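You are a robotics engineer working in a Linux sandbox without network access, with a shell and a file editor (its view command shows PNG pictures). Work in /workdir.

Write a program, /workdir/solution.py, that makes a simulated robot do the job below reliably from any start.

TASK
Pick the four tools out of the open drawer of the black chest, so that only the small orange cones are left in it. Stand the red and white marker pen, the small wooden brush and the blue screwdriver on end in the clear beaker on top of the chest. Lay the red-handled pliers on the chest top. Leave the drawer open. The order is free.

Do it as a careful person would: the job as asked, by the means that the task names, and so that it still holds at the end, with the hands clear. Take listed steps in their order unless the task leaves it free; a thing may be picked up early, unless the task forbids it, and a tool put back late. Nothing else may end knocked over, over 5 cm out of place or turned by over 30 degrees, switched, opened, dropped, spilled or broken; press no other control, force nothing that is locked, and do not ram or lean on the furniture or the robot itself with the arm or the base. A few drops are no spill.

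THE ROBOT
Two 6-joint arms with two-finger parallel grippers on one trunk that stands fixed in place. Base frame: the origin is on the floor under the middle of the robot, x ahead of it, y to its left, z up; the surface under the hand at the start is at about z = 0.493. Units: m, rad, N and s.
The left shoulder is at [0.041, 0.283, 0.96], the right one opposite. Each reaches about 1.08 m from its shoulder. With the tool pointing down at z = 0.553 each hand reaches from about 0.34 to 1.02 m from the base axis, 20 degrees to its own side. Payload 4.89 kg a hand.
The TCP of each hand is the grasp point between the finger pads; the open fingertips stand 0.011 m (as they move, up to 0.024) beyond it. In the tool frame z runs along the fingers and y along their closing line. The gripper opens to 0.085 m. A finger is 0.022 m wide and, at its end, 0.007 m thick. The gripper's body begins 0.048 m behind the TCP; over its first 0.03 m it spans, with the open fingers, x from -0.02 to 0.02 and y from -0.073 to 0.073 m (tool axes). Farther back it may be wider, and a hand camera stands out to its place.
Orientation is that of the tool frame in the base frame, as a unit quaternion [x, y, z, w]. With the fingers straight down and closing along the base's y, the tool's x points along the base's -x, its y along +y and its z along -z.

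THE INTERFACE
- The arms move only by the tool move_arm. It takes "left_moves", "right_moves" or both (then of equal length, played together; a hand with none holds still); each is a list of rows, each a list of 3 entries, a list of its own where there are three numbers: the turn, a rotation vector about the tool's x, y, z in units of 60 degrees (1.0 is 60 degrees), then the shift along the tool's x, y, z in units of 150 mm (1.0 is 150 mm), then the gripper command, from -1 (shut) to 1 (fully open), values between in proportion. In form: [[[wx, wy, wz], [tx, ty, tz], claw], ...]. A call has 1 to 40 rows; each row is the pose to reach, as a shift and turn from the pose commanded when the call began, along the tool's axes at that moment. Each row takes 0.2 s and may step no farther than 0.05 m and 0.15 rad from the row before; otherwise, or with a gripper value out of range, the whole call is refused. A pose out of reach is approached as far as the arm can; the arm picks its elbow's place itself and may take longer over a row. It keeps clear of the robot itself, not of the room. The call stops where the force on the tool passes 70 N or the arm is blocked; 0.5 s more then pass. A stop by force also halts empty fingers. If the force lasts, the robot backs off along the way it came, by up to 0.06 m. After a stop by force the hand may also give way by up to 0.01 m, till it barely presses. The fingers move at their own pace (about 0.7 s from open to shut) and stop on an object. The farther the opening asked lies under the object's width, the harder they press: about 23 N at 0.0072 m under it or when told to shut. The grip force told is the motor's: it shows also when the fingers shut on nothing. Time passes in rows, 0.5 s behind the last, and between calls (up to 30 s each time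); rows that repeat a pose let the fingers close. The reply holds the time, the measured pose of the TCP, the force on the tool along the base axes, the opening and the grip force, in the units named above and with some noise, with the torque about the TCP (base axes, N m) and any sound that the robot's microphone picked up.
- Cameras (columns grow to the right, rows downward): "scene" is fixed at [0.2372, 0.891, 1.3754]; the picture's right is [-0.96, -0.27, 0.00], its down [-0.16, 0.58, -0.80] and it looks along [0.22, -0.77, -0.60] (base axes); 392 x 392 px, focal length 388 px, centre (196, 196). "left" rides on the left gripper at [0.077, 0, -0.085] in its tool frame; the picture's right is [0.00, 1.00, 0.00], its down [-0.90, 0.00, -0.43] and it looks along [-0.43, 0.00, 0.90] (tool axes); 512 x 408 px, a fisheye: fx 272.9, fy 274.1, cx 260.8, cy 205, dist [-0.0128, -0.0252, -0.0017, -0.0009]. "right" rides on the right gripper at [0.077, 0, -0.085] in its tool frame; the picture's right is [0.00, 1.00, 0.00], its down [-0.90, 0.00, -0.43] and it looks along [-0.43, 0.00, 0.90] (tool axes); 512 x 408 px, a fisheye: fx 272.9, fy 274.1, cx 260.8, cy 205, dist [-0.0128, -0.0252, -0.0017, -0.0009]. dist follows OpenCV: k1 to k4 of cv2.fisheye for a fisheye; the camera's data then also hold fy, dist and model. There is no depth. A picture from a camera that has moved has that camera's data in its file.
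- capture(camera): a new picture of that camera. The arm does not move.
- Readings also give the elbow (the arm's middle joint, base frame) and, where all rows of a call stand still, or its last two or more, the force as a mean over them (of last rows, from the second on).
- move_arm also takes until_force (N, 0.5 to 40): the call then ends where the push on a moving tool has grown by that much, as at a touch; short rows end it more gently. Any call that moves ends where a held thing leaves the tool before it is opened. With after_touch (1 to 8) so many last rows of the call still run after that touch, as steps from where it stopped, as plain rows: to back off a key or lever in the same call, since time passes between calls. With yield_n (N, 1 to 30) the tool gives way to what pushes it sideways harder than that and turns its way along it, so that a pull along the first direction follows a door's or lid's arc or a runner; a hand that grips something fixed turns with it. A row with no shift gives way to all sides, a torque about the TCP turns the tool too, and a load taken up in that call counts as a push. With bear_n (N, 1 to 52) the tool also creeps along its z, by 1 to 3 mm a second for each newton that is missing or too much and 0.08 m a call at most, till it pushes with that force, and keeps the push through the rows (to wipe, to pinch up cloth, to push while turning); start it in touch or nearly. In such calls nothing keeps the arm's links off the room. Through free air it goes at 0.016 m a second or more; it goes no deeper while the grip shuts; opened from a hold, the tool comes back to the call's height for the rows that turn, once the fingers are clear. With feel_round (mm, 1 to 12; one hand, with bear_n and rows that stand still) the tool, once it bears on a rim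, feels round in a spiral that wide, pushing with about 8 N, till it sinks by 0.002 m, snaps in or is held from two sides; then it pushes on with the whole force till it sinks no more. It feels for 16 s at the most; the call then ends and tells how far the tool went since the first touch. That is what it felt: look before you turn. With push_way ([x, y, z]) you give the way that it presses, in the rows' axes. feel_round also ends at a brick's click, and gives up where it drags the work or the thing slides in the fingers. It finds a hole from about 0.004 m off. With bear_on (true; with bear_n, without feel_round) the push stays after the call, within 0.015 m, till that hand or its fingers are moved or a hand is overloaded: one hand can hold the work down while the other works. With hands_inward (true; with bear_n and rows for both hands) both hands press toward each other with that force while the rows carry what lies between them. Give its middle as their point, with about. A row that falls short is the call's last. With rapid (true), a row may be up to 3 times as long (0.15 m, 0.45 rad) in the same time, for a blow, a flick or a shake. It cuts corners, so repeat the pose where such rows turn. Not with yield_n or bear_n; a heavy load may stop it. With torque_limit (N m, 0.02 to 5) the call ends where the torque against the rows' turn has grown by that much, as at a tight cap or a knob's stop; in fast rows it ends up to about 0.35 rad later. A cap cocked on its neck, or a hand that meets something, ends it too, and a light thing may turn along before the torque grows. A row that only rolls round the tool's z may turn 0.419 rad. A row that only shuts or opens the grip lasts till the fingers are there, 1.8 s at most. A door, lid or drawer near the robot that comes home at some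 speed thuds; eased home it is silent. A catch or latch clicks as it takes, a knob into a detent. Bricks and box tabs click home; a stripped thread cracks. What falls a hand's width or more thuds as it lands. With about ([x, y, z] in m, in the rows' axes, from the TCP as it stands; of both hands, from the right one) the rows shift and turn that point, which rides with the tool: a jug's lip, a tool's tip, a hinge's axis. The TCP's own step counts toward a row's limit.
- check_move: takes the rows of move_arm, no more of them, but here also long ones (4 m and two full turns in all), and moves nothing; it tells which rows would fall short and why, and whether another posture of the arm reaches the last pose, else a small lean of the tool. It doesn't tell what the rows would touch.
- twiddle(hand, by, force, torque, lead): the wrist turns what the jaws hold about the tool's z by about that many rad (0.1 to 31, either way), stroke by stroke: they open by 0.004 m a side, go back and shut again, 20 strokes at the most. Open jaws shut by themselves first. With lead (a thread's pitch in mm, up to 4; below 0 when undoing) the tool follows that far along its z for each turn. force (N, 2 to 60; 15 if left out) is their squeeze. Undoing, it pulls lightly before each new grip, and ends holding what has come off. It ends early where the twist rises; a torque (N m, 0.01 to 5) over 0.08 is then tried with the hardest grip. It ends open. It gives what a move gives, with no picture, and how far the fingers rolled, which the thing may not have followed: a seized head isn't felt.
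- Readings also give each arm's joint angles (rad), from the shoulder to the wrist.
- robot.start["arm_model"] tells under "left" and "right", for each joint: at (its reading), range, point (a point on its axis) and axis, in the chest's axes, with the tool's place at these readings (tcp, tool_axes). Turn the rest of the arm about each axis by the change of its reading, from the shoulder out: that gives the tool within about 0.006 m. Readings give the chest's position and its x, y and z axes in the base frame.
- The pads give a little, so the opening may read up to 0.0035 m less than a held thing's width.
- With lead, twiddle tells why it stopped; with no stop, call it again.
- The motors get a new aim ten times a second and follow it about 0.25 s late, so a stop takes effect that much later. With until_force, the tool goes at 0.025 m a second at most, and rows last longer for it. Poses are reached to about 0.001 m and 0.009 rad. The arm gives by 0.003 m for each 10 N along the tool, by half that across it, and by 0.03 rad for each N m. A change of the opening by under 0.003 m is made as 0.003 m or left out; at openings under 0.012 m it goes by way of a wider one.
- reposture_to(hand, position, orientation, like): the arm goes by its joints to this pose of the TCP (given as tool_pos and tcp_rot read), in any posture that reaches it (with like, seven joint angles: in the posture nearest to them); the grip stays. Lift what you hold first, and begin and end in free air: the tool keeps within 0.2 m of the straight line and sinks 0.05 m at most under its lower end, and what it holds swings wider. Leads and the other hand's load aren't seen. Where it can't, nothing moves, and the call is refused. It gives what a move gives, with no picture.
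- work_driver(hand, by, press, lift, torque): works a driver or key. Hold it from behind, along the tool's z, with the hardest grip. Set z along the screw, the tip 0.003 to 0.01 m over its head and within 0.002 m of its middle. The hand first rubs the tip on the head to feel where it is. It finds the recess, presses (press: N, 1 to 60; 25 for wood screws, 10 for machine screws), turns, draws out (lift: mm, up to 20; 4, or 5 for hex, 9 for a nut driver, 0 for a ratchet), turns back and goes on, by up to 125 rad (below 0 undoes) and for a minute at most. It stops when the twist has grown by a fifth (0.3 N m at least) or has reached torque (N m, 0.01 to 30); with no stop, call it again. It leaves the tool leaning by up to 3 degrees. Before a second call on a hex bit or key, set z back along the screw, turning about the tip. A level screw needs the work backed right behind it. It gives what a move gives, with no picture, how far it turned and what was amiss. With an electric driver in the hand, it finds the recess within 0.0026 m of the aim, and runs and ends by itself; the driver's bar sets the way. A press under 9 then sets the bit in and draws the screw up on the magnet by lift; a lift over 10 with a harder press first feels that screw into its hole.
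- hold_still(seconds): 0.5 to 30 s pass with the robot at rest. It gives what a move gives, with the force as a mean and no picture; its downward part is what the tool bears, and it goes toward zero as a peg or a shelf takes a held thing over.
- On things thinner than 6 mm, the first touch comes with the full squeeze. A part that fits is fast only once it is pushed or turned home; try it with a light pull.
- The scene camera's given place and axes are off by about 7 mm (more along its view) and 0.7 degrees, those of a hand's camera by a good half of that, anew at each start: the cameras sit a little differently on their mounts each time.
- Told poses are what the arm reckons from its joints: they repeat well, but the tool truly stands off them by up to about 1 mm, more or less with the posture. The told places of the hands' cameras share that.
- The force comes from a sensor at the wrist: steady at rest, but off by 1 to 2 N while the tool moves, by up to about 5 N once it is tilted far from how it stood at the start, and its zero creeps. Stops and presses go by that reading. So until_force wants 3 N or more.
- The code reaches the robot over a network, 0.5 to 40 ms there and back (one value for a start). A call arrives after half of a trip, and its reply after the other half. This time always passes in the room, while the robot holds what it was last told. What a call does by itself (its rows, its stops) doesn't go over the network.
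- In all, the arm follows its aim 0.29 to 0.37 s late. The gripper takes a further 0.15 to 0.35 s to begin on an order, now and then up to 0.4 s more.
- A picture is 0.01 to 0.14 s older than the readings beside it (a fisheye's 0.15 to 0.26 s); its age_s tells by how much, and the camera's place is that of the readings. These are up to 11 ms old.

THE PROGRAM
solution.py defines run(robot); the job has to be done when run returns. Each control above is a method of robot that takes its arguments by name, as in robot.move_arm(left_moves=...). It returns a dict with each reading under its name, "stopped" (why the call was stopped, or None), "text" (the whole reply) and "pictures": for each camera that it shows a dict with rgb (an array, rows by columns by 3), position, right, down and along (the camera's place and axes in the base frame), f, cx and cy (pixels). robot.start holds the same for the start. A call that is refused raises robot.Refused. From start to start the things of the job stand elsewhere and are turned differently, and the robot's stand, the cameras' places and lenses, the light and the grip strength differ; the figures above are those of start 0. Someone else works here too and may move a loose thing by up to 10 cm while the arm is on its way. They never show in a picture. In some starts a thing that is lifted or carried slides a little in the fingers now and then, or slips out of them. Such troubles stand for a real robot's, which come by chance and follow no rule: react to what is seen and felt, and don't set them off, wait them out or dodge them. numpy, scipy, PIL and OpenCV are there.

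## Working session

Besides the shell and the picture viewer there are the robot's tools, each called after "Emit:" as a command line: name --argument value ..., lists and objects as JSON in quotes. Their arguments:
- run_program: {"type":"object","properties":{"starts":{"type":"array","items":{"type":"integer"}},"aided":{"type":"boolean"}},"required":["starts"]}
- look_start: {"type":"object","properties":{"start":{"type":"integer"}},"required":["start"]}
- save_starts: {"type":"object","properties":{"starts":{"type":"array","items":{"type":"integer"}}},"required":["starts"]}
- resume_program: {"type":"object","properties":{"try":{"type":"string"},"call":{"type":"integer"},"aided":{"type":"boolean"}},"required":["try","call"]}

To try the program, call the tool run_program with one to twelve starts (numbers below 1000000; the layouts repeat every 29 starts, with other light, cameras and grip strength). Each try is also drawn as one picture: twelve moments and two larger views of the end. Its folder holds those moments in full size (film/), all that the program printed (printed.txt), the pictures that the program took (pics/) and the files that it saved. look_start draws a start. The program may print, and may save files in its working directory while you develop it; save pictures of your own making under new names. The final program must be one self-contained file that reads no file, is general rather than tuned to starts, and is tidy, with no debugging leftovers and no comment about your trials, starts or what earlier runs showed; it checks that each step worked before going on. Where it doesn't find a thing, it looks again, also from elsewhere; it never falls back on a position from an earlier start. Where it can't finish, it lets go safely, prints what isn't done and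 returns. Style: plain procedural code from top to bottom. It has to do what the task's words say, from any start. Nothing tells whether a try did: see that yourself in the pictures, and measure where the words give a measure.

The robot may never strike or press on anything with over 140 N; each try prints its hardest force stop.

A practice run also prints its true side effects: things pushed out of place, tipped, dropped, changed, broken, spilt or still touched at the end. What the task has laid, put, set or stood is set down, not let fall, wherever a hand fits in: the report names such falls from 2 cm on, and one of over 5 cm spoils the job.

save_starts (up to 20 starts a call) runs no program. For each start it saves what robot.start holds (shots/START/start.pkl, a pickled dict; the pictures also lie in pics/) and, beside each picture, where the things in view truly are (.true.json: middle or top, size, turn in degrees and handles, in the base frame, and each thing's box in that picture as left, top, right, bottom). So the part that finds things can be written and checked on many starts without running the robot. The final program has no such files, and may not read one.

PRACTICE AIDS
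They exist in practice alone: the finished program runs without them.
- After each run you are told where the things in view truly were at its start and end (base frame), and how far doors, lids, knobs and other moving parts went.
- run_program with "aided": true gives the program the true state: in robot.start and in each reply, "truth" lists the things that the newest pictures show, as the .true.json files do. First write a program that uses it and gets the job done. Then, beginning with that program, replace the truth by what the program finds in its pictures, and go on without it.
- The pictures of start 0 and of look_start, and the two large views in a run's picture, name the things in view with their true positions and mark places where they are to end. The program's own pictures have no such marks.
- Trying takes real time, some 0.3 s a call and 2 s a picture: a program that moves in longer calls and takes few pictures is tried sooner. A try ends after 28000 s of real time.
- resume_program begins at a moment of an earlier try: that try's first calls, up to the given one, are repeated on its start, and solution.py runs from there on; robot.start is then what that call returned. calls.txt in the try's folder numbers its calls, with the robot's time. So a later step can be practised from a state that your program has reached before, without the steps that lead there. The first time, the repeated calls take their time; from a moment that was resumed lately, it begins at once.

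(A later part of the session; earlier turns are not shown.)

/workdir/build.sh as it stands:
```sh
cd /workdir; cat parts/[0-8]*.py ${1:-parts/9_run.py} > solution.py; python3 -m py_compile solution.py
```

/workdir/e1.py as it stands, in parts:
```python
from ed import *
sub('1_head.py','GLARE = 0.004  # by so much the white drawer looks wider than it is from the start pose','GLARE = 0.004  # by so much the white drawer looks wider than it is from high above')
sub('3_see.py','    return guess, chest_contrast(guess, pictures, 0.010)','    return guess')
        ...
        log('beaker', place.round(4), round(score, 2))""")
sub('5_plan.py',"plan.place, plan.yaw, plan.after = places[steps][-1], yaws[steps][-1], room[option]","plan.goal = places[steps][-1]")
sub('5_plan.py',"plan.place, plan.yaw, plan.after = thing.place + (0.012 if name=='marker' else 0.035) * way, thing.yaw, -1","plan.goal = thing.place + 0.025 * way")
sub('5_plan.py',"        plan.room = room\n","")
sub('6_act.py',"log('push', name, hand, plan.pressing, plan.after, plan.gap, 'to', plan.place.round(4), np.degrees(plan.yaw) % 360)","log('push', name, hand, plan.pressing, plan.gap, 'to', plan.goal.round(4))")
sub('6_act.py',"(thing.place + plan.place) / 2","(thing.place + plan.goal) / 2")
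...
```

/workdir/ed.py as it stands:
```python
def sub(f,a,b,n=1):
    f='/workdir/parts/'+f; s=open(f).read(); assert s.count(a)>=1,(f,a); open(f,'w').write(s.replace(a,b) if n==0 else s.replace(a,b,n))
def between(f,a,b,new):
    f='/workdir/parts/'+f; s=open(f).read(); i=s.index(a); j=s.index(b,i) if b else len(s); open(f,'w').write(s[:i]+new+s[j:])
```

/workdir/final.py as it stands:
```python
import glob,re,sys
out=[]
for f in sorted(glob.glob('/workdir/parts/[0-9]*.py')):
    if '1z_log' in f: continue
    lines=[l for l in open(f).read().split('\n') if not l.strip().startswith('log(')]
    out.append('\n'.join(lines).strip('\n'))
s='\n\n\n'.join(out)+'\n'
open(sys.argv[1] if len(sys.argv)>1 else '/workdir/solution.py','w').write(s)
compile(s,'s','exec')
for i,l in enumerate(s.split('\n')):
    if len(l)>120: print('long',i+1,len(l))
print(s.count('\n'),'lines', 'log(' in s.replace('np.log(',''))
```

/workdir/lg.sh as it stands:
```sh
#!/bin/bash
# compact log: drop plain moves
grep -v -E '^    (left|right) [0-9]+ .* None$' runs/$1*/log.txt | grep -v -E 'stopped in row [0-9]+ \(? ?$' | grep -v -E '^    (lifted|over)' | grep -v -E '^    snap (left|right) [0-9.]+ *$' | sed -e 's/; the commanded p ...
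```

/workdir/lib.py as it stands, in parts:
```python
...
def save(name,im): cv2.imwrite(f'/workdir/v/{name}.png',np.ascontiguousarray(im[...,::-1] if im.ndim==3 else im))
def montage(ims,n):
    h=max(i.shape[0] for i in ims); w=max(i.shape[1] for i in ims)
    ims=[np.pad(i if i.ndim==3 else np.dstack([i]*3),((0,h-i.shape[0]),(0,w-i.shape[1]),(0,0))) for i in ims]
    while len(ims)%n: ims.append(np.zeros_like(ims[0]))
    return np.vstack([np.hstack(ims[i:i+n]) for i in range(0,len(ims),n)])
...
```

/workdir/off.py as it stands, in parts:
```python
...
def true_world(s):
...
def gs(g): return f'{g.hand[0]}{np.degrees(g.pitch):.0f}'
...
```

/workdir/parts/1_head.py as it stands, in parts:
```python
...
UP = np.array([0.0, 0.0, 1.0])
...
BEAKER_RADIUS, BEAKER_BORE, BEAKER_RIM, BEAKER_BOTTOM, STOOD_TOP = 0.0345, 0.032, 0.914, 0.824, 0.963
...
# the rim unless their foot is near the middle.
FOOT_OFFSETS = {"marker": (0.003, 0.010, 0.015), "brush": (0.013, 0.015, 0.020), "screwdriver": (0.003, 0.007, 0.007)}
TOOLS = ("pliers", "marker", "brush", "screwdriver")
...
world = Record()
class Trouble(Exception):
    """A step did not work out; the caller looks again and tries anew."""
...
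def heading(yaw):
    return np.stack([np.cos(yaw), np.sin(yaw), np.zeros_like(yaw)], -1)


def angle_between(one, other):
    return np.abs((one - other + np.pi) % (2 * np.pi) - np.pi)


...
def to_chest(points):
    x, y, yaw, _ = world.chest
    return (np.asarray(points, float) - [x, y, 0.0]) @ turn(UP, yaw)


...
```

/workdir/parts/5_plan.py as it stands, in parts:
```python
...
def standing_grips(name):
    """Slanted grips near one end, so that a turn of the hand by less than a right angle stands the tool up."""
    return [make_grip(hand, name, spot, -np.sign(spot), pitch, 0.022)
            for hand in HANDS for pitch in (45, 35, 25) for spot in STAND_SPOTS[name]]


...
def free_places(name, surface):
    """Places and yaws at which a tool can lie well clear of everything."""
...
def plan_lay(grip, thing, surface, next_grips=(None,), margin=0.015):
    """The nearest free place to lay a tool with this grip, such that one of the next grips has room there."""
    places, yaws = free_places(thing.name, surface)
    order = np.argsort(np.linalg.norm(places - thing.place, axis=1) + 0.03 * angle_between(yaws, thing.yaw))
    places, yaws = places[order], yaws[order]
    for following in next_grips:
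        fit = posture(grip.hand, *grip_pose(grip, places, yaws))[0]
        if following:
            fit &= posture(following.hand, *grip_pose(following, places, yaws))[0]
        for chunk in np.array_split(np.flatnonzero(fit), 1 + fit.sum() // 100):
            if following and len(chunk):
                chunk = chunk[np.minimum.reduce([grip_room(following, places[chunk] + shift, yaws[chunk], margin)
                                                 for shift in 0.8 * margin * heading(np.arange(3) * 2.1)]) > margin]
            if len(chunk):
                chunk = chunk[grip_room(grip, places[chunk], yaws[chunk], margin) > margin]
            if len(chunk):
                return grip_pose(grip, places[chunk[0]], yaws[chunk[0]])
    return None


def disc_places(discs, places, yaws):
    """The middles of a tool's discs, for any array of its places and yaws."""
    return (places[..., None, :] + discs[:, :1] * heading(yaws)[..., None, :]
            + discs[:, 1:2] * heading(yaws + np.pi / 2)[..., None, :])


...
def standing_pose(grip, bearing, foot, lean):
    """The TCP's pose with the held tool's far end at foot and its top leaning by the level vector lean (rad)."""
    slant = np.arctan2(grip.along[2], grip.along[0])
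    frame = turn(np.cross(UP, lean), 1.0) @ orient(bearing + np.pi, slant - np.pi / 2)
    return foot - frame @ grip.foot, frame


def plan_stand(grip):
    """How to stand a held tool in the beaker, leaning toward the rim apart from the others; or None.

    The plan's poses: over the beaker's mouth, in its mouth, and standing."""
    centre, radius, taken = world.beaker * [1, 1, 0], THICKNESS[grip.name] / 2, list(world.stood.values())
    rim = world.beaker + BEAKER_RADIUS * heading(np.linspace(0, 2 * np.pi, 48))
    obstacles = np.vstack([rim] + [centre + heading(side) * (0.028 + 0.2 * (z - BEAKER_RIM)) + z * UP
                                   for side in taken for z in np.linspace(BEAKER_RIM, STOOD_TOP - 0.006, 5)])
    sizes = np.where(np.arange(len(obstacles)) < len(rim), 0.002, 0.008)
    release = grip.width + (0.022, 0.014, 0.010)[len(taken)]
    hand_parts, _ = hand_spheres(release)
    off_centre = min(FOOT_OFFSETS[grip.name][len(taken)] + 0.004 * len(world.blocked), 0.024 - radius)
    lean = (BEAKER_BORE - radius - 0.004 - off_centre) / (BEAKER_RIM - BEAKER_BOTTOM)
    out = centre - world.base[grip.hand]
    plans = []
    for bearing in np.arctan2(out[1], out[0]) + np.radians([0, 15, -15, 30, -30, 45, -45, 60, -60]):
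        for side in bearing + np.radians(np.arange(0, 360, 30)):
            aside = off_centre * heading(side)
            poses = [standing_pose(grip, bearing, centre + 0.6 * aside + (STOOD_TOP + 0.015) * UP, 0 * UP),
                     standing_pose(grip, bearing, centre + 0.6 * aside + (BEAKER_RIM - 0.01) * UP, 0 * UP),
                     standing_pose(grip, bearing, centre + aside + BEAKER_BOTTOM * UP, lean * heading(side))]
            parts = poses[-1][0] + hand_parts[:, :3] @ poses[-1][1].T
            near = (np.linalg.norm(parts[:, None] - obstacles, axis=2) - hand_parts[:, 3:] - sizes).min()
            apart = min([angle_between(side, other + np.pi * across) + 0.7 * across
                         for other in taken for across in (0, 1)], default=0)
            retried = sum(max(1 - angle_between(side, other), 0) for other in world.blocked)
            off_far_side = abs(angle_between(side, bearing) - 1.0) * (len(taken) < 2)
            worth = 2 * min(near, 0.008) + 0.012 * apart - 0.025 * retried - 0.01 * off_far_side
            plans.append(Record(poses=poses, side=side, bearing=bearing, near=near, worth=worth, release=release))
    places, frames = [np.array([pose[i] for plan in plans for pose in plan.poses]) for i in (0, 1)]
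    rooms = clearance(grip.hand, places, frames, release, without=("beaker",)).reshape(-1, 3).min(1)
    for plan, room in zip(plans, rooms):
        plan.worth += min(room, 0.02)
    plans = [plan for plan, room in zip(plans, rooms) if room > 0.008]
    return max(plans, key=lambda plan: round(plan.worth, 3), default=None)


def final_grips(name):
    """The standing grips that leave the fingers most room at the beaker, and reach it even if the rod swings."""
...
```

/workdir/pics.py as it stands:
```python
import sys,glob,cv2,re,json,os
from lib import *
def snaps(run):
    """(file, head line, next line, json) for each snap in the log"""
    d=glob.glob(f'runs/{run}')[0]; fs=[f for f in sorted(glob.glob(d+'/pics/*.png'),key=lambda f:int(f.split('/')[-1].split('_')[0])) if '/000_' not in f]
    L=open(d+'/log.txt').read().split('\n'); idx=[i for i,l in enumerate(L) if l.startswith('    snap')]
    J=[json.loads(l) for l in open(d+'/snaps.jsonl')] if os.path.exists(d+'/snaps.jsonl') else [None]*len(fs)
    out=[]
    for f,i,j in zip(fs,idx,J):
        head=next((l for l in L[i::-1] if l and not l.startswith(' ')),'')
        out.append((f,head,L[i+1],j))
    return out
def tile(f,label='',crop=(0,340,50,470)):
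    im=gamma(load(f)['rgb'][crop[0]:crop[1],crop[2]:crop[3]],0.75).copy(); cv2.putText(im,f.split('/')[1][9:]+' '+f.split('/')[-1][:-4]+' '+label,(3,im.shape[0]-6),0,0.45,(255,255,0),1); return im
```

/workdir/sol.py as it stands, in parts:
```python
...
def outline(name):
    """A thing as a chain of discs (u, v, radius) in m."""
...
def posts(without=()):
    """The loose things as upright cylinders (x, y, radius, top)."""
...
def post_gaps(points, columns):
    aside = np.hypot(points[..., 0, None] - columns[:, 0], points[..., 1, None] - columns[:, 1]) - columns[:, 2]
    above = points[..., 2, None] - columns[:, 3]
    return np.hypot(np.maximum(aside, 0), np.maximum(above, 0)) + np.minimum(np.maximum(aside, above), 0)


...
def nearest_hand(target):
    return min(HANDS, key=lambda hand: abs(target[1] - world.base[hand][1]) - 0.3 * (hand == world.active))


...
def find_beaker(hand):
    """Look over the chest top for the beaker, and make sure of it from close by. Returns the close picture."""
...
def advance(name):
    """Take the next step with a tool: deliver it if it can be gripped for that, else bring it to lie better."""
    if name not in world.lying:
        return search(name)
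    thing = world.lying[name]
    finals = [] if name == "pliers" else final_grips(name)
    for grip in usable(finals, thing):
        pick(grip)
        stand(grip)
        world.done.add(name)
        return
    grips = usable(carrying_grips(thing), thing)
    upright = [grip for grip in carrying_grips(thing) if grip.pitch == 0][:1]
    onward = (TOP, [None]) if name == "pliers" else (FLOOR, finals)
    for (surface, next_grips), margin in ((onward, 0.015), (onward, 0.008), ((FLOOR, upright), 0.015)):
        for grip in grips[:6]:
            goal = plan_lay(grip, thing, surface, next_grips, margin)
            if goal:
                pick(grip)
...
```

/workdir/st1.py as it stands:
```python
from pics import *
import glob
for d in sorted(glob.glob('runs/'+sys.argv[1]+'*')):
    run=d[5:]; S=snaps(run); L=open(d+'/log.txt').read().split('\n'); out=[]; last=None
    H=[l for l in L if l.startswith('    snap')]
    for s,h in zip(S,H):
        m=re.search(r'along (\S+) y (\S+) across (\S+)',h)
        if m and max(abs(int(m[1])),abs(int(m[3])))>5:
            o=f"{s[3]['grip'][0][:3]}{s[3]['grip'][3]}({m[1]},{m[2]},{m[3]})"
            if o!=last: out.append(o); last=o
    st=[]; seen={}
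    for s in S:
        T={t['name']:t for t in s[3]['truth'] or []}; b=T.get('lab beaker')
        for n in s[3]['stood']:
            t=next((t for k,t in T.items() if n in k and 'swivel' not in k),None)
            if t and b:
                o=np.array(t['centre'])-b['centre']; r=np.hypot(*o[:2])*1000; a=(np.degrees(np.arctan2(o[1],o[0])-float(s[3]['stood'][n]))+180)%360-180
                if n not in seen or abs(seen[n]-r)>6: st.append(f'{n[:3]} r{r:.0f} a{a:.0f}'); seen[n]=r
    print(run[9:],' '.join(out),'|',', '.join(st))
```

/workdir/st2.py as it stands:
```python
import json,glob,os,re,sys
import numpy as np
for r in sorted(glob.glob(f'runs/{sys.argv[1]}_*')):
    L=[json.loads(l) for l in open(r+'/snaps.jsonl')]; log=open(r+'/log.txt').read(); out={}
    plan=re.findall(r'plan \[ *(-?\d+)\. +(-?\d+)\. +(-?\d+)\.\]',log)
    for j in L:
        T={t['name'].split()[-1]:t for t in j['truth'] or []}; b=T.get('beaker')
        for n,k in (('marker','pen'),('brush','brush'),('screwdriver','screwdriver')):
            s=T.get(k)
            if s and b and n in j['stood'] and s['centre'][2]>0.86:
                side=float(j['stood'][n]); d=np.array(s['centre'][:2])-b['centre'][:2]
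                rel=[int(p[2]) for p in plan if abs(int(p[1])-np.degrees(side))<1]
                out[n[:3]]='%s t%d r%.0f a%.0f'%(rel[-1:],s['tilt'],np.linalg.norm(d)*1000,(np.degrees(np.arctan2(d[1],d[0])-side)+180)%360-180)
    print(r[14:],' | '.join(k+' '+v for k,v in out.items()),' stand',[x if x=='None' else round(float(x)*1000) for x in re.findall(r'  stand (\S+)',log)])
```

View /workdir/v/a.png

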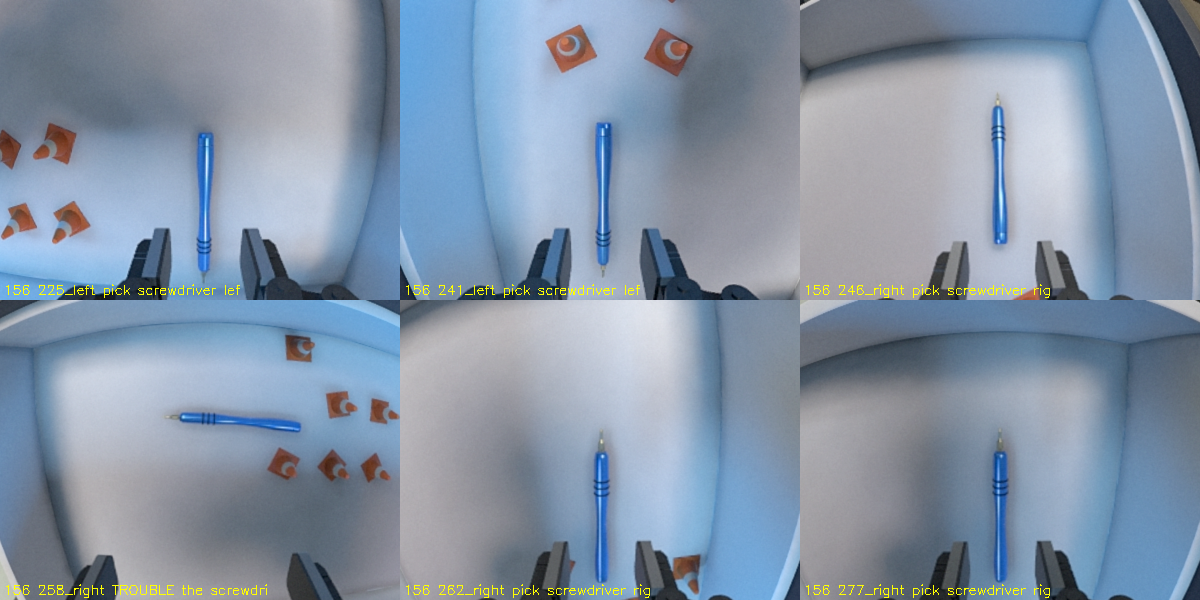

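```bash
cd /workdir && ./lg.sh 017_start143 125 | grep -v -E "rim|early|mount" | sed -e 's/ pliers:[^ ]* *[^ ]*//' | awk '/pick marker|push marker/{f=1} f' | head -40 | cut -c1-110; echo; ./lg.sh 017_start151 125 | grep -v -E "rim|early|see" | tail -16; python3 st1.py 017 | grep -E "^151|^143"
```

```text
push marker right False 0.0047 to [0.5788 0.169  0.502 ]
    see brush:0.94/1.00/0.81/0.00@[0.7082 0.1909],349 marker:0.89/1.00/0.97/0.00@[0.5779 0.174 ],225 2 6
pick marker right 0.0 0.0 1 0.038
    see marker:0.90/1.00/0.93/0.00@[0.5792 0.1756],225 3 6
  lay 0.0002
    see brush:0.90/1.00/0.75/0.00@[0.7057 0.1923],349 marker:0.88/1.00/0.93/0.00@[0.5818 0.1954],120 0 6
pick marker right 25.0 -0.054 1.0 0.038
    see marker:0.94/1.00/0.96/0.00@[0.5795 0.1995],120 brush:0.88/1.00/0.90/0.00@[0.7059 0.1917],349 0 6
    snap right 0.0168 inhand along -1 y 2 across 1 tilt 67
  seat 1 2
TROUBLE the marker cannot be brought to the beaker
  lay -1.1634e-05
    see marker:0.91/1.00/0.97/0.00@[ 0.7206 -0.0741],285 scr:0.87/1.00/0.71/0.00@[ 0.5638 -0.1838],181 1 6
pick marker right 15.0 -0.05 1 0.038
    see marker:0.93/1.00/1.00/0.00@[ 0.7205 -0.0728],285 scr:0.88/1.00/0.73/0.00@[ 0.5639 -0.1839],180 3 6
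  lay 0.0001
    see marker:0.93/1.00/1.00/0.00@[0.6418 0.1332],315 brush:0.90/1.00/0.92/0.00@[0.7057 0.191 ],349 0 6
pick marker right 0.0 0.0 1 0.038
    see marker:0.92/1.00/0.93/0.00@[0.6395 0.136 ],315 brush:0.85/0.94/0.87/0.00@[0.7053 0.191 ],349 1 6
  lay 4.6018e-05
    see marker:0.93/1.00/0.93/0.00@[0.643  0.1346],315 brush:0.84/0.93/0.87/0.00@[0.7054 0.1909],349 1 6
pick marker right 0.0 0.0 1 0.038
    see marker:0.93/1.00/0.93/0.00@[0.6428 0.1349],315 brush:0.84/0.93/0.87/0.00@[0.7052 0.1911],349 1 6
  lay 0.0004
    see marker:0.93/1.00/0.93/0.00@[0.6412 0.1343],315 brush:0.84/0.93/0.87/0.00@[0.7057 0.1908],349 1 6
pick marker right 0.0 0.0 1 0.038
    see marker:0.93/1.00/0.93/0.00@[0.6411 0.1346],315 brush:0.85/0.94/0.87/0.00@[0.7054 0.1912],349 1 6
  lay 0.0004
    see marker:0.92/1.00/0.93/0.00@[0.6414 0.1342],315 brush:0.85/0.94/0.87/0.00@[0.7055 0.191 ],349 1 6
pick marker right 0.0 0.0 1 0.038
    see marker:0.93/1.00/0.93/0.00@[0.6412 0.1341],315 brush:0.85/0.94/0.87/0.00@[0.7054 0.1909],349 1 6
  lay -5.3981e-05
    see marker:0.93/1.00/0.93/0.00@[0.6425 0.1341],315 brush:0.85/0.93/0.87/0.00@[0.705  0.1909],349 1 6
pick marker right 0.0 0.0 1 0.038
    see marker:0.93/1.00/0.93/0.00@[0.6426 0.134 ],315 brush:0.85/0.93/0.87/0.00@[0.7056 0.1908],349 1 6
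  lay 4.6018e-05
    see marker:0.92/1.00/0.93/0.00@[0.6415 0.1355],315 brush:0.85/0.93/0.87/0.00@[0.7054 0.1909],349 1 6
pick marker right 0.0 0.0 1 0.038
    see marker:0.92/1.00/0.93/0.00@[0.6416 0.1354],315 brush:0.85/0.94/0.88/0.00@[0.7056 0.1908],349 1 6
  lay 0.0001

pick brush right 35.0 0.054 -1.0 0.036
    snap right 0.0141 inhand along -0 y -1 across 1 tilt 77
  seat 0 0
  plan [ 43. 343. 300.] 0.0103
    snap right 0.0141 inhand along -0 y -0 across 1 tilt 90
  stand 0.0008
  standing brush 0.47 [('mar', True, np.float64(0.5)), ('scr', False, np.float64(0.15))]
pick scr left 0.0 -0.03 -1 0.0335
  lay 0.0002
pick scr right 25.0 -0.05 1.0 0.0345
    snap right 0.0124 inhand along -3 y -0 across 1 tilt 157
  seat 3 3
  plan [ 28. 208. 180.] 0.013
    snap right 0.0124 inhand along -3 y -0 across 1 tilt 176
  stand 0.0143
  standing scr 0.38 [('mar', True, np.float64(0.34)), ('bru', True, np.float64(0.36))]
143  | bru r20 a-3, scr r26 a0, scr r9 a-51, mar r17 a-75
151  | mar r21 a2, bru r15 a-121, scr r25 a-14
```

```bash
cd /workdir && python3 - <<'EOF'
from ed import *
sub('1_head.py','"brush": (0.013, 0.015, 0.020)','"brush": (0.008, 0.011, 0.016)')
sub('5_plan.py','''    """The nearest free place to lay a tool with this grip, such that one of the next grips has room there."""
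    places, yaws = free_places(thing.name, surface)
    order = np.argsort(np.linalg.norm(places - thing.place, axis=1) + 0.03 * angle_between(yaws, thing.yaw))
''','''    """A free place to lay a tool with this grip, near but away from the cones, where one of the next grips has room."""
    places, yaws = free_places(thing.name, surface)
    to_cones = post_gaps(disc_places(outline(thing.name)[::3], places, yaws), posts(without=TOOLS)).min((1, 2))
    order = np.argsort(np.linalg.norm(places - thing.place, axis=1) + 0.03 * angle_between(yaws, thing.yaw)
                       + 3 * np.maximum(0.10 - to_cones, 0))
''')
sub('5_plan.py','def plan_stand(grip):','def plan_stand(grip, held_back=0.0):')
sub('5_plan.py','''    The plan's poses: over the beaker's mouth, in its mouth, and standing."""''','''    The plan's poses: over the beaker's mouth, in its mouth, and standing. Where room or reach is short, the rod's
    top is held back toward the robot on the way in."""''')
sub('5_plan.py','''            aside = off_centre * heading(side)
            poses = [standing_pose(grip, bearing, centre + 0.6 * aside + (STOOD_TOP + 0.015) * UP, 0 * UP),
                     standing_pose(grip, bearing, centre + 0.6 * aside + (BEAKER_RIM - 0.01) * UP, 0 * UP),
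''','''            aside, back = off_centre * heading(side), -held_back * heading(bearing)
            poses = [standing_pose(grip, bearing, centre + 0.6 * aside + (STOOD_TOP + 0.015) * UP, back),
                     standing_pose(grip, bearing, centre + 0.6 * aside + (BEAKER_RIM - 0.01) * UP, back),
''')
sub('5_plan.py','''    return max(plans, key=lambda plan: round(plan.worth, 3), default=None)
''','''    if not plans and not held_back:
        return plan_stand(grip, 0.2)
    return max(plans, key=lambda plan: round(plan.worth, 3), default=None)
''')
sub('6_act.py','''    finals = [] if name == "pliers" else final_grips(name)
''','''    finals = [] if name == "pliers" else final_grips(name)
    if name != "pliers" and not finals:
        world.tries[name] += 6
        find_beaker(nearest_hand(world.beaker))
        raise Trouble(f"there is no way to stand the {name} in the beaker")
''')
EOF
cat > c8.py <<'EOF'
from off import *
import sol
orig=sol.plan_stand
for s,dx,dy in ((27,0,0),(27,0.008,0.003),(27,0.02,0.0),(27,0.03,0.0),(1,0.05,0),(2,0.06,0)):
    true_world(s); world.beaker=world.beaker+[dx,dy,0]; out=[]
    for n in ('marker','brush','screwdriver'):
        o=[]
        for g in standing_grips(n):
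            p=plan_stand(g)
            if p: o.append(gs(g)+('b' if abs((p.poses[0][1]@g.along)[2])<0.995 else '')+'/%d'%(np.degrees(p.side-p.bearing)+.5)); last=p
        out.append(' '.join(o))
        if o: world.stood[n]=last.side
    print(s,to_chest(world.beaker)[:2].round(3),' | '.join(out))
EOF
time python3 c8.py
```

```text
27 [ 0.012 -0.249] r45b/120 r35/90 r25/270 l45b/240 l35/270 l25/90 | r45/180 r35/210 r25/210 l45/210 l35/210 l25/210 | r45/180 r35/120 r25/120 l45/240 l35/150 l25/120
27 [ 0.02  -0.246] r45b/240 r35b/240 r25b/120 l45b/240 l35b/120 l25b/240 | r45b/120 r35/120 r25/120 l45b/120 l35/120 l25/120 | r45b/240 r35b/180 r25/180 l45b/210 l35b/210 l25/180
27 [ 0.032 -0.249] r45b/210 r35b/210 r25b/210 l45b/210 l35b/210 l25b/210 | r45b/120 r35b/120 r25b/120 l45b/120 l35b/120 l25b/120 | r45b/180 r35b/180 r25b/180 l45b/180 l35b/180 l25b/180
27 [ 0.042 -0.249] r45b/180 r35b/180 r25b/180 | r45b/150 r35b/150 r25b/150 l45b/150 l35b/150 l25b/150 | r45b/180 r35b/180 r25b/180 l45b/180 l35b/180 l25b/180
1 [ 0.041 -0.355] r45b/120 r35b/90 r25/90 | r45b/240 r35b/240 r25/240 | r45b/150 r35b/150 r25/150
2 [ 0.064 -0.485]  | r35b/210 r25b/240 | r35b/180 r25b/180
real	0m31.368s
user	0m30.160s
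sys	0m1.353s
```

```bash
cd /workdir && ./build.sh; python3 final.py /tmp/fin.py
```

```text
1617 lines True
```

Emit:
run_program --starts '[172,180,157,159,160,162,168,170,171,175,176,185]' --aided true

```text
start 172: the program ran to its end; ended at 1396 s after 522 calls; force stops 0; side effects: none; picture: runs/018_start172/film.png
truly, at the start (base frame, m): precision screwdriver middle [0.568, -0.185, 0.5], turned -90.0 degrees; lab beaker middle [1.017, 0.006, 0.867], turned 160.0 degrees; dusting brush middle [0.705, 0.192, 0.498], turned -11.0 degrees; marker pen middle [0.524, 0.196, 0.502], turned -101.0 degrees; pliers middle [0.731, -0.128, 0.501], turned 8.0 degrees; black chest top top [1.005, 0.255, 0.82], turned -90.0 degrees
truly, at the end (base frame, m): precision screwdriver middle [1.024, 0.002, 0.886], turned -74.0 degrees; lab beaker middle [1.017, 0.006, 0.867], turned 160.0 degrees; dusting brush middle [1.001, 0.024, 0.889], turned 139.0 degrees; marker pen middle [0.802, -0.011, 0.828], turned 21.0 degrees; pliers middle [0.876, -0.187, 0.828], turned -60.0 degrees; black chest top top [1.005, 0.255, 0.82], turned -90.0 degrees
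truly, parts that move: top black chest drawer slides from 0 (shut) to 343 (open) mm: 0 at the start, 0 to 0 on the way, 0 at the end; second black chest drawer slides from 0 (shut) to 343 (open) mm: 340 at the start, 340 to 340 on the way, 340 at the end; screwdriver swivel top turns from 0 (shut) to 360 (open) degrees: 0 at the start, 0 to 1.4 on the way, 1.2 at the end; third black chest drawer slides from 0 (shut) to 343 (open) mm: 0 at the start, 0 to 0 on the way, 0 at the end
the right hand stopped on its way: stopped in row 36 (right hand): the held thing left the tool; the commanded pose is now the measured one
the marker is not to be seen
the brush slipped out of the fingers
the screwdriver slipped out of the fingers
the right hand stopped on its way: stopped in row 24 (right hand): the held thing left the tool; the commanded pose is now the measured one
the marker is not to be seen
the marker is not to be seen
the marker is not to be seen
not done: the marker

start 180: the program ran to its end; ended at 788 s after 249 calls; force stops 0; side effects: none; picture: runs/018_start180/film.png
truly, at the start (base frame, m): precision screwdriver middle [0.618, -0.185, 0.5], turned -90.0 degrees; lab beaker middle [0.984, 0.069, 0.867], turned 117.0 degrees; dusting brush middle [0.84, 0.055, 0.498], turned 88.0 degrees; marker pen middle [0.606, 0.17, 0.502], turned -8.0 degrees; pliers middle [0.823, -0.127, 0.501], turned -76.0 degrees; black chest top top [1.055, 0.255, 0.82], turned -90.0 degrees
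truly, at the end (base frame, m): precision screwdriver middle [0.961, 0.06, 0.897], turned -62.0 degrees; lab beaker middle [0.984, 0.069, 0.867], turned 117.0 degrees; dusting brush middle [0.999, 0.056, 0.889], turned -69.0 degrees; marker pen middle [0.984, 0.09, 0.891], turned -90.0 degrees; pliers middle [0.956, -0.145, 0.828], turned 165.0 degrees; black chest top top [1.055, 0.255, 0.82], turned -90.0 degrees
truly, parts that move: top black chest drawer slides from 0 (shut) to 343 (open) mm: 0 at the start, 0 to 0 on the way, 0 at the end; second black chest drawer slides from 0 (shut) to 343 (open) mm: 340 at the start, 340 to 340.1 on the way, 340 at the end; screwdriver swivel top turns from 0 (shut) to 360 (open) degrees: 0 at the start, 0 to 0 on the way, -0 at the end; third black chest drawer slides from 0 (shut) to 343 (open) mm: 0 at the start, 0 to 0 on the way, 0 at the end
the right hand stopped on its way: stopped in row 24 (right hand): the held thing left the tool; the commanded pose is now the measured one

start 157: the program did not end by itself; ended at 100 s after 40 calls; force stops 0; side effects: none; picture: runs/018_start157/film.png
truly, at the start (base frame, m): precision screwdriver middle [0.418, -0.185, 0.5], turned -90.0 degrees; lab beaker middle [0.915, -0.105, 0.867], turned 164.0 degrees; dusting brush middle [0.608, 0.293, 0.498], turned 33.0 degrees; marker pen middle [0.401, 0.236, 0.502], turned -155.0 degrees; pliers middle [0.57, -0.226, 0.501], turned -50.0 degrees; black chest top top [0.855, 0.255, 0.82], turned -90.0 degrees
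truly, at the end (base frame, m): precision screwdriver middle [0.418, -0.185, 0.5], turned -90.0 degrees; lab beaker middle [0.915, -0.105, 0.867], turned 164.0 degrees; dusting brush middle [0.608, 0.293, 0.498], turned 33.0 degrees; marker pen middle [0.401, 0.236, 0.502], turned -155.0 degrees; pliers middle [0.57, -0.226, 0.501], turned -50.0 degrees; black chest top top [0.855, 0.255, 0.82], turned -90.0 degrees; track cone middle [0.479, -0.005, 0.512], turned -38.0 degrees; track cone middle [0.479, -0.065, 0.512], turned -25.0 degrees; track cone middle [0.479, 0.055, 0.512], turned -51.0 degrees; track cone middle [0.409, -0.005, 0.512], turned -77.0 degrees; track cone middle [0.409, -0.065, 0.512], turned -64.0 degrees; track cone middle [0.409, 0.055, 0.512], turned -90.0 degrees; screwdriver swivel top middle [0.48, -0.185, 0.5], turned to 0.0 degrees (shut 0.0, open 360.0); size triple-zero cross bit middle [0.359, -0.185, 0.5], turned -90.0 degrees; second black chest drawer middle [0.447, 0.255, 0.526], slid to 0.34 (shut 0.0, open 0.343); top black chest drawer middle [0.788, 0.255, 0.695], slid to 0.0 (shut 0.0, open 0.343)
truly, parts that move: top black chest drawer slides from 0 (shut) to 343 (open) mm: 0 at the start, 0 to 0 on the way, 0 at the end; second black chest drawer slides from 0 (shut) to 343 (open) mm: 340 at the start, 340 to 340 on the way, 340 at the end; screwdriver swivel top turns from 0 (shut) to 360 (open) degrees: 0 at the start, 0 to 0 on the way, 0 at the end

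start 159: the program ran to its end; ended at 623 s after 213 calls; force stops 0; side effects: none; picture: runs/018_start159/film.png
truly, at the start (base frame, m): precision screwdriver middle [0.618, -0.235, 0.5], turned -90.0 degrees; lab beaker middle [0.986, -0.355, 0.867], turned 167.0 degrees; dusting brush middle [0.748, 0.205, 0.498], turned 16.0 degrees; marker pen middle [0.598, 0.158, 0.502], turned -46.0 degrees; pliers middle [0.798, -0.006, 0.501], turned 93.0 degrees; black chest top top [1.055, 0.205, 0.82], turned -90.0 degrees
truly, at the end (base frame, m): precision screwdriver middle [0.967, -0.339, 0.896], turned -88.0 degrees; lab beaker middle [0.986, -0.355, 0.867], turned 167.0 degrees; dusting brush middle [0.975, -0.374, 0.889], turned -116.0 degrees; marker pen middle [1.003, -0.348, 0.891], turned -171.0 degrees; pliers middle [0.938, -0.104, 0.828], turned 135.0 degrees; black chest top top [1.055, 0.205, 0.82], turned -90.0 degrees
truly, parts that move: top black chest drawer slides from 0 (shut) to 343 (open) mm: 0 at the start, 0 to 0 on the way, 0 at the end; second black chest drawer slides from 0 (shut) to 343 (open) mm: 340 at the start, 340 to 340 on the way, 340 at the end; screwdriver swivel top turns from 0 (shut) to 360 (open) degrees: 0 at the start, 0 to 0 on the way, -0 at the end
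the brush lies otherwise than planned

start 160: the program ran to its end; ended at 608 s after 205 calls; force stops 0; side effects: none; picture: runs/018_start160/film.png
truly, at the start (base frame, m): precision screwdriver middle [0.618, -0.185, 0.5], turned -90.0 degrees; lab beaker middle [0.996, -0.035, 0.867], turned -81.0 degrees; dusting brush middle [0.82, 0.028, 0.498], turned 101.0 degrees; marker pen middle [0.593, 0.21, 0.502], turned 61.0 degrees; pliers middle [0.745, -0.095, 0.501], turned -98.0 degrees; black chest top top [1.055, 0.255, 0.82], turned -90.0 degrees
truly, at the end (base frame, m): precision screwdriver middle [0.974, -0.044, 0.896], turned -67.0 degrees; lab beaker middle [0.996, -0.035, 0.867], turned -81.0 degrees; dusting brush middle [1.008, -0.054, 0.889], turned -73.0 degrees; marker pen middle [0.999, -0.017, 0.891], turned -102.0 degrees; pliers middle [0.907, 0.175, 0.828], turned -88.0 degrees; black chest top top [1.055, 0.255, 0.82], turned -90.0 degrees
truly, parts that move: top black chest drawer slides from 0 (shut) to 343 (open) mm: 0 at the start, 0 to 0 on the way, 0 at the end; second black chest drawer slides from 0 (shut) to 343 (open) mm: 340 at the start, 339.7 to 340 on the way, 339.7 at the end; screwdriver swivel top turns from 0 (shut) to 360 (open) degrees: 0 at the start, 0 to 0 on the way, -0 at the end
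the fingers missed the pliers

start 162: the program ran to its end; ended at 581 s after 193 calls; force stops 0; side effects: none; picture: runs/018_start162/film.png
truly, at the start (base frame, m): precision screwdriver middle [0.418, -0.285, 0.5], turned -90.0 degrees; lab beaker middle [0.855, -0.116, 0.867], turned 109.0 degrees; dusting brush middle [0.612, 0.245, 0.498], turned -17.0 degrees; marker pen middle [0.408, 0.064, 0.502], turned -124.0 degrees; pliers middle [0.608, -0.045, 0.501], turned 106.0 degrees; black chest top top [0.855, 0.155, 0.82], turned -90.0 degrees
truly, at the end (base frame, m): precision screwdriver middle [0.838, -0.132, 0.896], turned -68.0 degrees; lab beaker middle [0.855, -0.116, 0.867], turned 109.0 degrees; dusting brush middle [0.874, -0.122, 0.889], turned -44.0 degrees; marker pen middle [0.852, -0.095, 0.891], turned -94.0 degrees; pliers middle [0.719, 0.079, 0.828], turned 106.0 degrees; black chest top top [0.855, 0.155, 0.82], turned -90.0 degrees
truly, parts that move: top black chest drawer slides from 0 (shut) to 343 (open) mm: 0 at the start, 0 to 0 on the way, 0 at the end; second black chest drawer slides from 0 (shut) to 343 (open) mm: 340 at the start, 340 to 340.1 on the way, 340 at the end; screwdriver swivel top turns from 0 (shut) to 360 (open) degrees: 0 at the start, 0 to 0 on the way, -0 at the end; third black chest drawer slides from 0 (shut) to 343 (open) mm: 0 at the start, 0 to 0 on the way, 0 at the end; bottom black chest drawer slides from 0 (shut) to 343 (open) mm: 0 at the start, 0 to 0 on the way, 0 at the end

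start 168: the program ran to its end; ended at 628 s after 205 calls; force stops 0; side effects: none; picture: runs/018_start168/film.png
truly, at the start (base frame, m): precision screwdriver middle [0.618, -0.235, 0.5], turned -90.0 degrees; lab beaker middle [0.911, -0.347, 0.867], turned -140.0 degrees; dusting brush middle [0.744, 0.109, 0.498], turned 110.0 degrees; marker pen middle [0.602, 0.115, 0.502], turned 91.0 degrees; pliers middle [0.786, -0.126, 0.501], turned 90.0 degrees; black chest top top [1.055, 0.205, 0.82], turned -90.0 degrees
truly, at the end (base frame, m): precision screwdriver middle [0.887, -0.352, 0.896], turned -85.0 degrees; lab beaker middle [0.911, -0.347, 0.867], turned -140.0 degrees; marker pen middle [0.92, -0.331, 0.891], turned -118.0 degrees; pliers middle [0.94, -0.107, 0.828], turned 135.0 degrees; black chest top top [1.055, 0.205, 0.82], turned -90.0 degrees
truly, parts that move: screwdriver swivel top turns from 0 (shut) to 360 (open) degrees: 0 at the start, 0 to 0 on the way, 0 at the end; top black chest drawer slides from 0 (shut) to 343 (open) mm: 0 at the start, 0 to 0 on the way, 0 at the end; second black chest drawer slides from 0 (shut) to 343 (open) mm: 340 at the start, 340 to 340 on the way, 340 at the end; third black chest drawer slides from 0 (shut) to 343 (open) mm: 0 at the start, 0 to 0 on the way, 0 at the end

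start 170: the program ran to its end; ended at 598 s after 189 calls; force stops 0; side effects: none; picture: runs/018_start170/film.png
truly, at the start (base frame, m): precision screwdriver middle [0.619, -0.185, 0.5], turned -90.0 degrees; lab beaker middle [0.889, -0.293, 0.867], turned -10.0 degrees; dusting brush middle [0.573, 0.322, 0.498], turned -89.0 degrees; marker pen middle [0.604, 0.181, 0.502], turned 19.0 degrees; pliers middle [0.81, 0.114, 0.501], turned 130.0 degrees; black chest top top [1.055, 0.255, 0.82], turned -90.0 degrees
truly, at the end (base frame, m): precision screwdriver middle [0.908, -0.307, 0.896], turned -112.0 degrees; lab beaker middle [0.889, -0.293, 0.867], turned -10.0 degrees; dusting brush middle [0.871, -0.299, 0.889], turned -176.0 degrees; marker pen middle [0.897, -0.275, 0.891], turned -115.0 degrees; pliers middle [0.944, 0.121, 0.828], turned 135.0 degrees; black chest top top [1.055, 0.255, 0.82], turned -90.0 degrees
truly, parts that move: screwdriver swivel top turns from 0 (shut) to 360 (open) degrees: 0 at the start, 0 to 0 on the way, 0 at the end; top black chest drawer slides from 0 (shut) to 343 (open) mm: 0 at the start, 0 to 0 on the way, 0 at the end; second black chest drawer slides from 0 (shut) to 343 (open) mm: 340 at the start, 340 to 340 on the way, 340 at the end; third black chest drawer slides from 0 (shut) to 343 (open) mm: 0 at the start, 0 to 0 on the way, 0 at the end

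start 171: the program ran to its end; ended at 609 s after 199 calls; force stops 0; side effects: none; picture: runs/018_start171/film.png
truly, at the start (base frame, m): precision screwdriver middle [0.569, -0.235, 0.5], turned -90.0 degrees; lab beaker middle [1.002, -0.249, 0.867], turned 144.0 degrees; dusting brush middle [0.748, 0.154, 0.498], turned 12.0 degrees; marker pen middle [0.545, 0.139, 0.502], turned -143.0 degrees; pliers middle [0.75, -0.236, 0.501], turned -68.0 degrees; black chest top top [1.005, 0.205, 0.82], turned -90.0 degrees
truly, at the end (base frame, m): precision screwdriver middle [0.978, -0.251, 0.897], turned -108.0 degrees; lab beaker middle [1.002, -0.249, 0.867], turned 144.0 degrees; dusting brush middle [1.016, -0.264, 0.889], turned -55.0 degrees; marker pen middle [1.011, -0.231, 0.891], turned -129.0 degrees; pliers middle [0.874, -0.058, 0.828], turned -60.0 degrees; black chest top top [1.005, 0.205, 0.82], turned -90.0 degrees
truly, parts that move: top black chest drawer slides from 0 (shut) to 343 (open) mm: 0 at the start, 0 to 0 on the way, 0 at the end; second black chest drawer slides from 0 (shut) to 343 (open) mm: 340 at the start, 340 to 340 on the way, 340 at the end; screwdriver swivel top turns from 0 (shut) to 360 (open) degrees: 0 at the start, 0 to 0 on the way, 0 at the end

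start 175: the program ran to its end; ended at 570 s after 183 calls; force stops 0; side effects: none; picture: runs/018_start175/film.png
truly, at the start (base frame, m): precision screwdriver middle [0.618, -0.185, 0.5], turned -90.0 degrees; lab beaker middle [1.046, -0.101, 0.867], turned 129.0 degrees; dusting brush middle [0.802, 0.035, 0.498], turned -116.0 degrees; marker pen middle [0.586, 0.236, 0.502], turned 51.0 degrees; pliers middle [0.814, -0.164, 0.501], turned 127.0 degrees; black chest top top [1.055, 0.255, 0.82], turned -90.0 degrees
truly, at the end (base frame, m): precision screwdriver middle [1.023, -0.106, 0.897], turned -72.0 degrees; lab beaker middle [1.046, -0.101, 0.867], turned 129.0 degrees; dusting brush middle [1.057, -0.118, 0.889], turned -61.0 degrees; marker pen middle [1.048, -0.08, 0.891], turned -107.0 degrees; pliers middle [0.906, 0.088, 0.828], turned -104.0 degrees; black chest top top [1.055, 0.255, 0.82], turned -90.0 degrees
truly, parts that move: top black chest drawer slides from 0 (shut) to 343 (open) mm: 0 at the start, 0 to 0 on the way, 0 at the end; second black chest drawer slides from 0 (shut) to 343 (open) mm: 340 at the start, 340 to 340 on the way, 340 at the end; screwdriver swivel top turns from 0 (shut) to 360 (open) degrees: 0 at the start, 0 to 0 on the way, 0 at the end

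start 176: the program ran to its end; ended at 1015 s after 339 calls; force stops 0; side effects: none; picture: runs/018_start176/film.png
truly, at the start (base frame, m): precision screwdriver middle [0.619, -0.185, 0.5], turned -90.0 degrees; lab beaker middle [1.059, -0.23, 0.867], turned 83.0 degrees; dusting brush middle [0.674, 0.365, 0.498], turned -120.0 degrees; marker pen middle [0.612, 0.159, 0.502], turned 156.0 degrees; pliers middle [0.758, 0.065, 0.501], turned 96.0 degrees; black chest top top [1.055, 0.255, 0.82], turned -90.0 degrees
truly, at the end (base frame, m): precision screwdriver middle [1.081, -0.234, 0.897], turned -81.0 degrees; lab beaker middle [1.059, -0.23, 0.867], turned 82.0 degrees; marker pen middle [1.065, -0.211, 0.891], turned -105.0 degrees; pliers middle [0.92, 0.088, 0.828], turned 105.0 degrees; black chest top top [1.055, 0.255, 0.82], turned -90.0 degrees
truly, parts that move: top black chest drawer slides from 0 (shut) to 343 (open) mm: 0 at the start, 0 to 0 on the way, 0 at the end; second black chest drawer slides from 0 (shut) to 343 (open) mm: 340 at the start, 340 to 340.1 on the way, 340.1 at the end; screwdriver swivel top turns from 0 (shut) to 360 (open) degrees: 0 at the start, 0 to 0.2 on the way, -0 at the end; third black chest drawer slides from 0 (shut) to 343 (open) mm: 0 at the start, 0 to 0 on the way, 0 at the end
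the fingers missed the pliers
the right hand stopped on its way: stopped in row 10 (right hand): the held thing left the tool; the commanded pose is now the measured one
the brush slipped out of the fingers
the screwdriver slipped out of the fingers
the right hand stopped on its way: stopped in row 17 (right hand): the held thing left the tool; the commanded pose is now the measured one

start 185: the program ran to its end; ended at 714 s after 236 calls; force stops 0; side effects: none; picture: runs/018_start185/film.png
truly, at the start (base frame, m): precision screwdriver middle [0.618, -0.185, 0.5], turned -90.0 degrees; lab beaker middle [0.914, 0.107, 0.867], turned -92.0 degrees; dusting brush middle [0.808, 0.24, 0.498], turned 95.0 degrees; marker pen middle [0.61, 0.177, 0.502], turned -27.0 degrees; pliers middle [0.819, -0.111, 0.501], turned 128.0 degrees; black chest top top [1.055, 0.255, 0.82], turned -90.0 degrees
truly, at the end (base frame, m): precision screwdriver middle [0.893, 0.093, 0.898], turned 1.0 degrees; lab beaker middle [0.914, 0.107, 0.867], turned -92.0 degrees; dusting brush middle [0.938, 0.097, 0.89], turned 38.0 degrees; marker pen middle [0.914, 0.126, 0.891], turned -87.0 degrees; pliers middle [0.939, -0.118, 0.828], turned 119.0 degrees; black chest top top [1.055, 0.255, 0.82], turned -90.0 degrees
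truly, parts that move: screwdriver swivel top turns from 0 (shut) to 360 (open) degrees: 0 at the start, -1.2 to 0 on the way, -1.2 at the end; top black chest drawer slides from 0 (shut) to 343 (open) mm: 0 at the start, 0 to 0 on the way, 0 at the end; second black chest drawer slides from 0 (shut) to 343 (open) mm: 340 at the start, 340 to 340 on the way, 340 at the end; third black chest drawer slides from 0 (shut) to 343 (open) mm: 0 at the start, 0 to 0 on the way, 0 at the end
the right hand stopped on its way: stopped in row 24 (right hand): the held thing left the tool; the commanded pose is now the measured one
the screwdriver lies otherwise than planned
```

```bash
cd /workdir; cat runs/018_start157/printed.txt | tail; tail -6 runs/018_start157/log.txt | cut -c1-200; tail -3 runs/018_start157/calls.txt | cut -c1-200; ls -la --time-style=full-iso runs/018_start157 runs/018_start157/pics | tail -12 | cut -c30-; python3 st2.py 018
```

```text
    left 19 {} t 99 [ 0.4985 -0.0049  0.6085] [-0.2  0.5  0.2] 0.0851 None
    snap left 0.0851 
left mount [-0.0005  0.0023 -0.0013 -0.0021  0.0081  0.0018] 0.08673098697516934 6
[ 0.85491524  0.25801789 -0.00244291 -0.53598116]
    see screwdriver:0.91/1.00/0.93/0.00@[ 0.4143 -0.1839],180 brush:0.91/1.00/0.76/0.00@[0.6102 0.2949],33 marker:0.89/1.00/0.81/0.00@[0.4023 0.2364],205 pliers:0.85/1.00/0.91/0.01@[ 0.5752 -0.2207],3
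    see brush:0.88/1.00/0.96/0.00@[0.6063 0.2941],33 marker:0.85/1.00/0.93/0.00@[0.399  0.2354],205 0 6
38 99.0 s move_arm
39 100.0 s hold_still
40 100.0 s capture
74 1970-01-01 00:00:00.000000000 +0000 031_right.json
45 1970-01-01 00:00:00.000000000 +0000 031_right.png
74 1970-01-01 00:00:00.000000000 +0000 036_left.json
45 1970-01-01 00:00:00.000000000 +0000 036_left.png
72 1970-01-01 00:00:00.000000000 +0000 040_left.json
28 1970-01-01 00:00:00.000000000 +0000 040_left.png
79 1970-01-01 00:00:00.000000000 +0000 044_left.json
66 1970-01-01 00:00:00.000000000 +0000 044_left.png
71 1970-01-01 00:00:00.000000000 +0000 050_left.json
51 1970-01-01 00:00:00.000000000 +0000 050_left.png
73 1970-01-01 00:00:00.000000000 +0000 054_left.json
02 1970-01-01 00:00:00.000000000 +0000 054_left.png
157   stand []
159 mar [60] t83 r18 a3 | bru [270] t90 r22 a-4 | scr [120] t167 r25 a16  stand [0, 2, 2]
160 mar [60] t84 r18 a-2 | bru [300] t90 r22 a-20 | scr [180] t169 r24 a-0  stand [-1, 1, 0]
162 mar [90] t87 r21 a-3 | bru [300] t91 r20 a-9 | scr [210] t169 r23 a-8  stand [-1, 4, 2]
168 mar [60] t94 r18 a-4 | bru [330] t83 r22 a-3 | scr [180] t169 r25 a7  stand [0, 2, 2]
170 mar [60] t83 r20 a-3 | bru [240] t95 r19 a14 | scr [330] t167 r24 a15  stand [-1, 2, 0]
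171 mar [60] t83 r20 a8 | bru [330] t82 r21 a3 | scr [210] t170 r24 a-6  stand [0, 2, 2]
172 bru [120] t95 r24 a-12 | scr [240] t148 r8 a81  stand [2, 0]
175 mar [60] t84 r21 a6 | bru [300] t86 r20 a-0 | scr [180] t170 r24 a-6  stand [-1, 1, 0]
176 mar [90] t91 r20 a2 | bru [210] t74 r20 a-37 | scr [0] t168 r22 a9  stand [0, 1, 34, 2]
180 mar [60] t84 r21 a2 | bru [300] t94 r20 a-24 | scr [180] t170 r25 a-7  stand [3, 2, -1]
185 mar [60] t83 r19 a-2 | bru [300] t90 r26 a-2 | scr [180] t169 r25 a2  stand [-1, 4, 3]
```

```bash
cd /workdir && python3 - <<'EOF'
from pics import *
S=snaps('018_start172'); i=next(i for i,s in enumerate(S) if 'TROUBLE' in s[1])
L=[]
for k,s in enumerate(S[i:i+30]):
    t=[t for t in s[3]['truth'] or [] if 'marker' in t['name']]
    if t: L.append(s); print(k,s[0][-14:],s[2][:90],t[0]['centre'],t[0]['yaw'])
save('a',montage([tile(s[0],'',(0,300,40,480)) for s in L[:6]],3))
EOF
grep -B3 -m1 "TROUBLE" runs/018_start172/log.txt | cut -c1-160
```

```text
0 /144_right.png     see 0 6 [0.801, -0.025, 0.83] 18.0
1 /147_right.png     see 0 6 [0.801, -0.025, 0.83] 18.0
2 s/153_left.png     see 0 6 [0.801, -0.025, 0.83] 18.0
3 s/156_left.png     see 0 6 [0.801, -0.025, 0.83] 18.0
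4 s/159_left.png     see screwdriver:0.92/1.00/0.93/0.00@[ 0.5635 -0.1844],180 brush:0.88/1.00/0.84/0.00@[0 [0.801, -0.025, 0.83] 18.0
5 s/163_left.png     see 0 6 [0.801, -0.01, 0.828] 16.0
6 s/166_left.png     see 0 6 [0.801, -0.01, 0.828] 16.0
7 s/169_left.png     see brush:0.91/1.00/0.90/0.00@[0.7045 0.1917],348 0 6 [0.801, -0.01, 0.828] 16.0
8 s/173_left.png     see 0 6 [0.801, -0.01, 0.828] 16.0
9 s/176_left.png     see 0 6 [0.801, -0.01, 0.828] 16.0
10 /180_right.png     see 0 6 [0.801, -0.01, 0.828] 16.0
11 /184_right.png     see 0 6 [0.801, -0.01, 0.828] 16.0
12 /187_right.png     see brush:0.93/1.00/0.92/0.00@[0.7057 0.1919],349 screwdriver:0.80/0.96/0.81/0.00@[ 0. [0.801, -0.01, 0.828] 16.0
13 /190_right.png     see brush:0.87/1.00/0.67/0.00@[0.7065 0.192 ],349 4 6 [0.801, -0.01, 0.828] 18.0
14 /194_right.png     see screwdriver:0.87/1.00/0.71/0.00@[ 0.5652 -0.1818],178 4 6 [0.801, -0.01, 0.828] 18.0
15 s/198_left.png     see brush:0.90/1.00/0.94/0.00@[0.7051 0.1924],348 0 6 [0.801, -0.01, 0.828] 18.0
16 /203_right.png     see screwdriver:0.93/1.00/1.00/0.00@[ 0.5653 -0.1847],180 6 6 [0.801, -0.01, 0.828] 18.0
17 s/207_left.png     see 2 6 [0.801, -0.01, 0.828] 18.0
18 s/210_left.png     see brush:0.81/1.00/0.69/0.00@[0.7038 0.193 ],348 0 6 [0.801, -0.01, 0.828] 18.0
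19 s/214_left.png     see 0 6 [0.801, -0.01, 0.828] 18.0
20 s/217_left.png     see 0 6 [0.801, -0.01, 0.828] 18.0
21 s/220_left.png     see 0 6 [0.801, -0.01, 0.828] 18.0
22 /226_right.png     see brush:0.96/1.00/0.85/0.00@[0.7063 0.1917],349 0 6 [0.801, -0.01, 0.828] 18.0
23 s/240_left.png     see brush:0.92/1.00/1.00/0.00@[0.5829 0.2545],285 2 6 [0.801, -0.01, 0.828] 18.0
24 /245_right.png     see brush:0.99/1.00/0.89/0.00@[0.5827 0.2559],285 0 6 [0.801, -0.01, 0.828] 18.0
25 /257_right.png   rim [1.0169 0.0082 0.914 ] 0.52 0.17 [0.801, -0.01, 0.828] 18.0
26 /263_right.png   rim [1.0169 0.0082 0.914 ] 0.48 0.16 [0.801, -0.01, 0.828] 18.0
27 /270_right.png   rim [1.0139 0.0062 0.914 ] 0.45 0.19 [0.801, -0.01, 0.828] 18.0
28 s/277_left.png     see screwdriver:0.94/1.00/0.88/0.00@[ 0.5639 -0.1839],180 6 6 [0.801, -0.01, 0.828] 18.0
29 /290_right.png     see screwdriver:0.94/1.00/0.99/0.00@[ 0.571  -0.1881],178 6 6 [0.801, -0.01, 0.828] 18.0
  seat 0 2
  plan [ 24. 144. 120.] 0.0148
    right 40 {} t 364 [ 0.8752 -0.0083  1.1319] [ 3.5 -0.5  3.4] 0.0 stopped in row 36 (right hand): the held thing left the tool; the commanded pose is now the
TROUBLE the right hand stopped on its way: stopped in row 36 (right hand): the held thing left the tool; the commanded pose is now the measured one
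```

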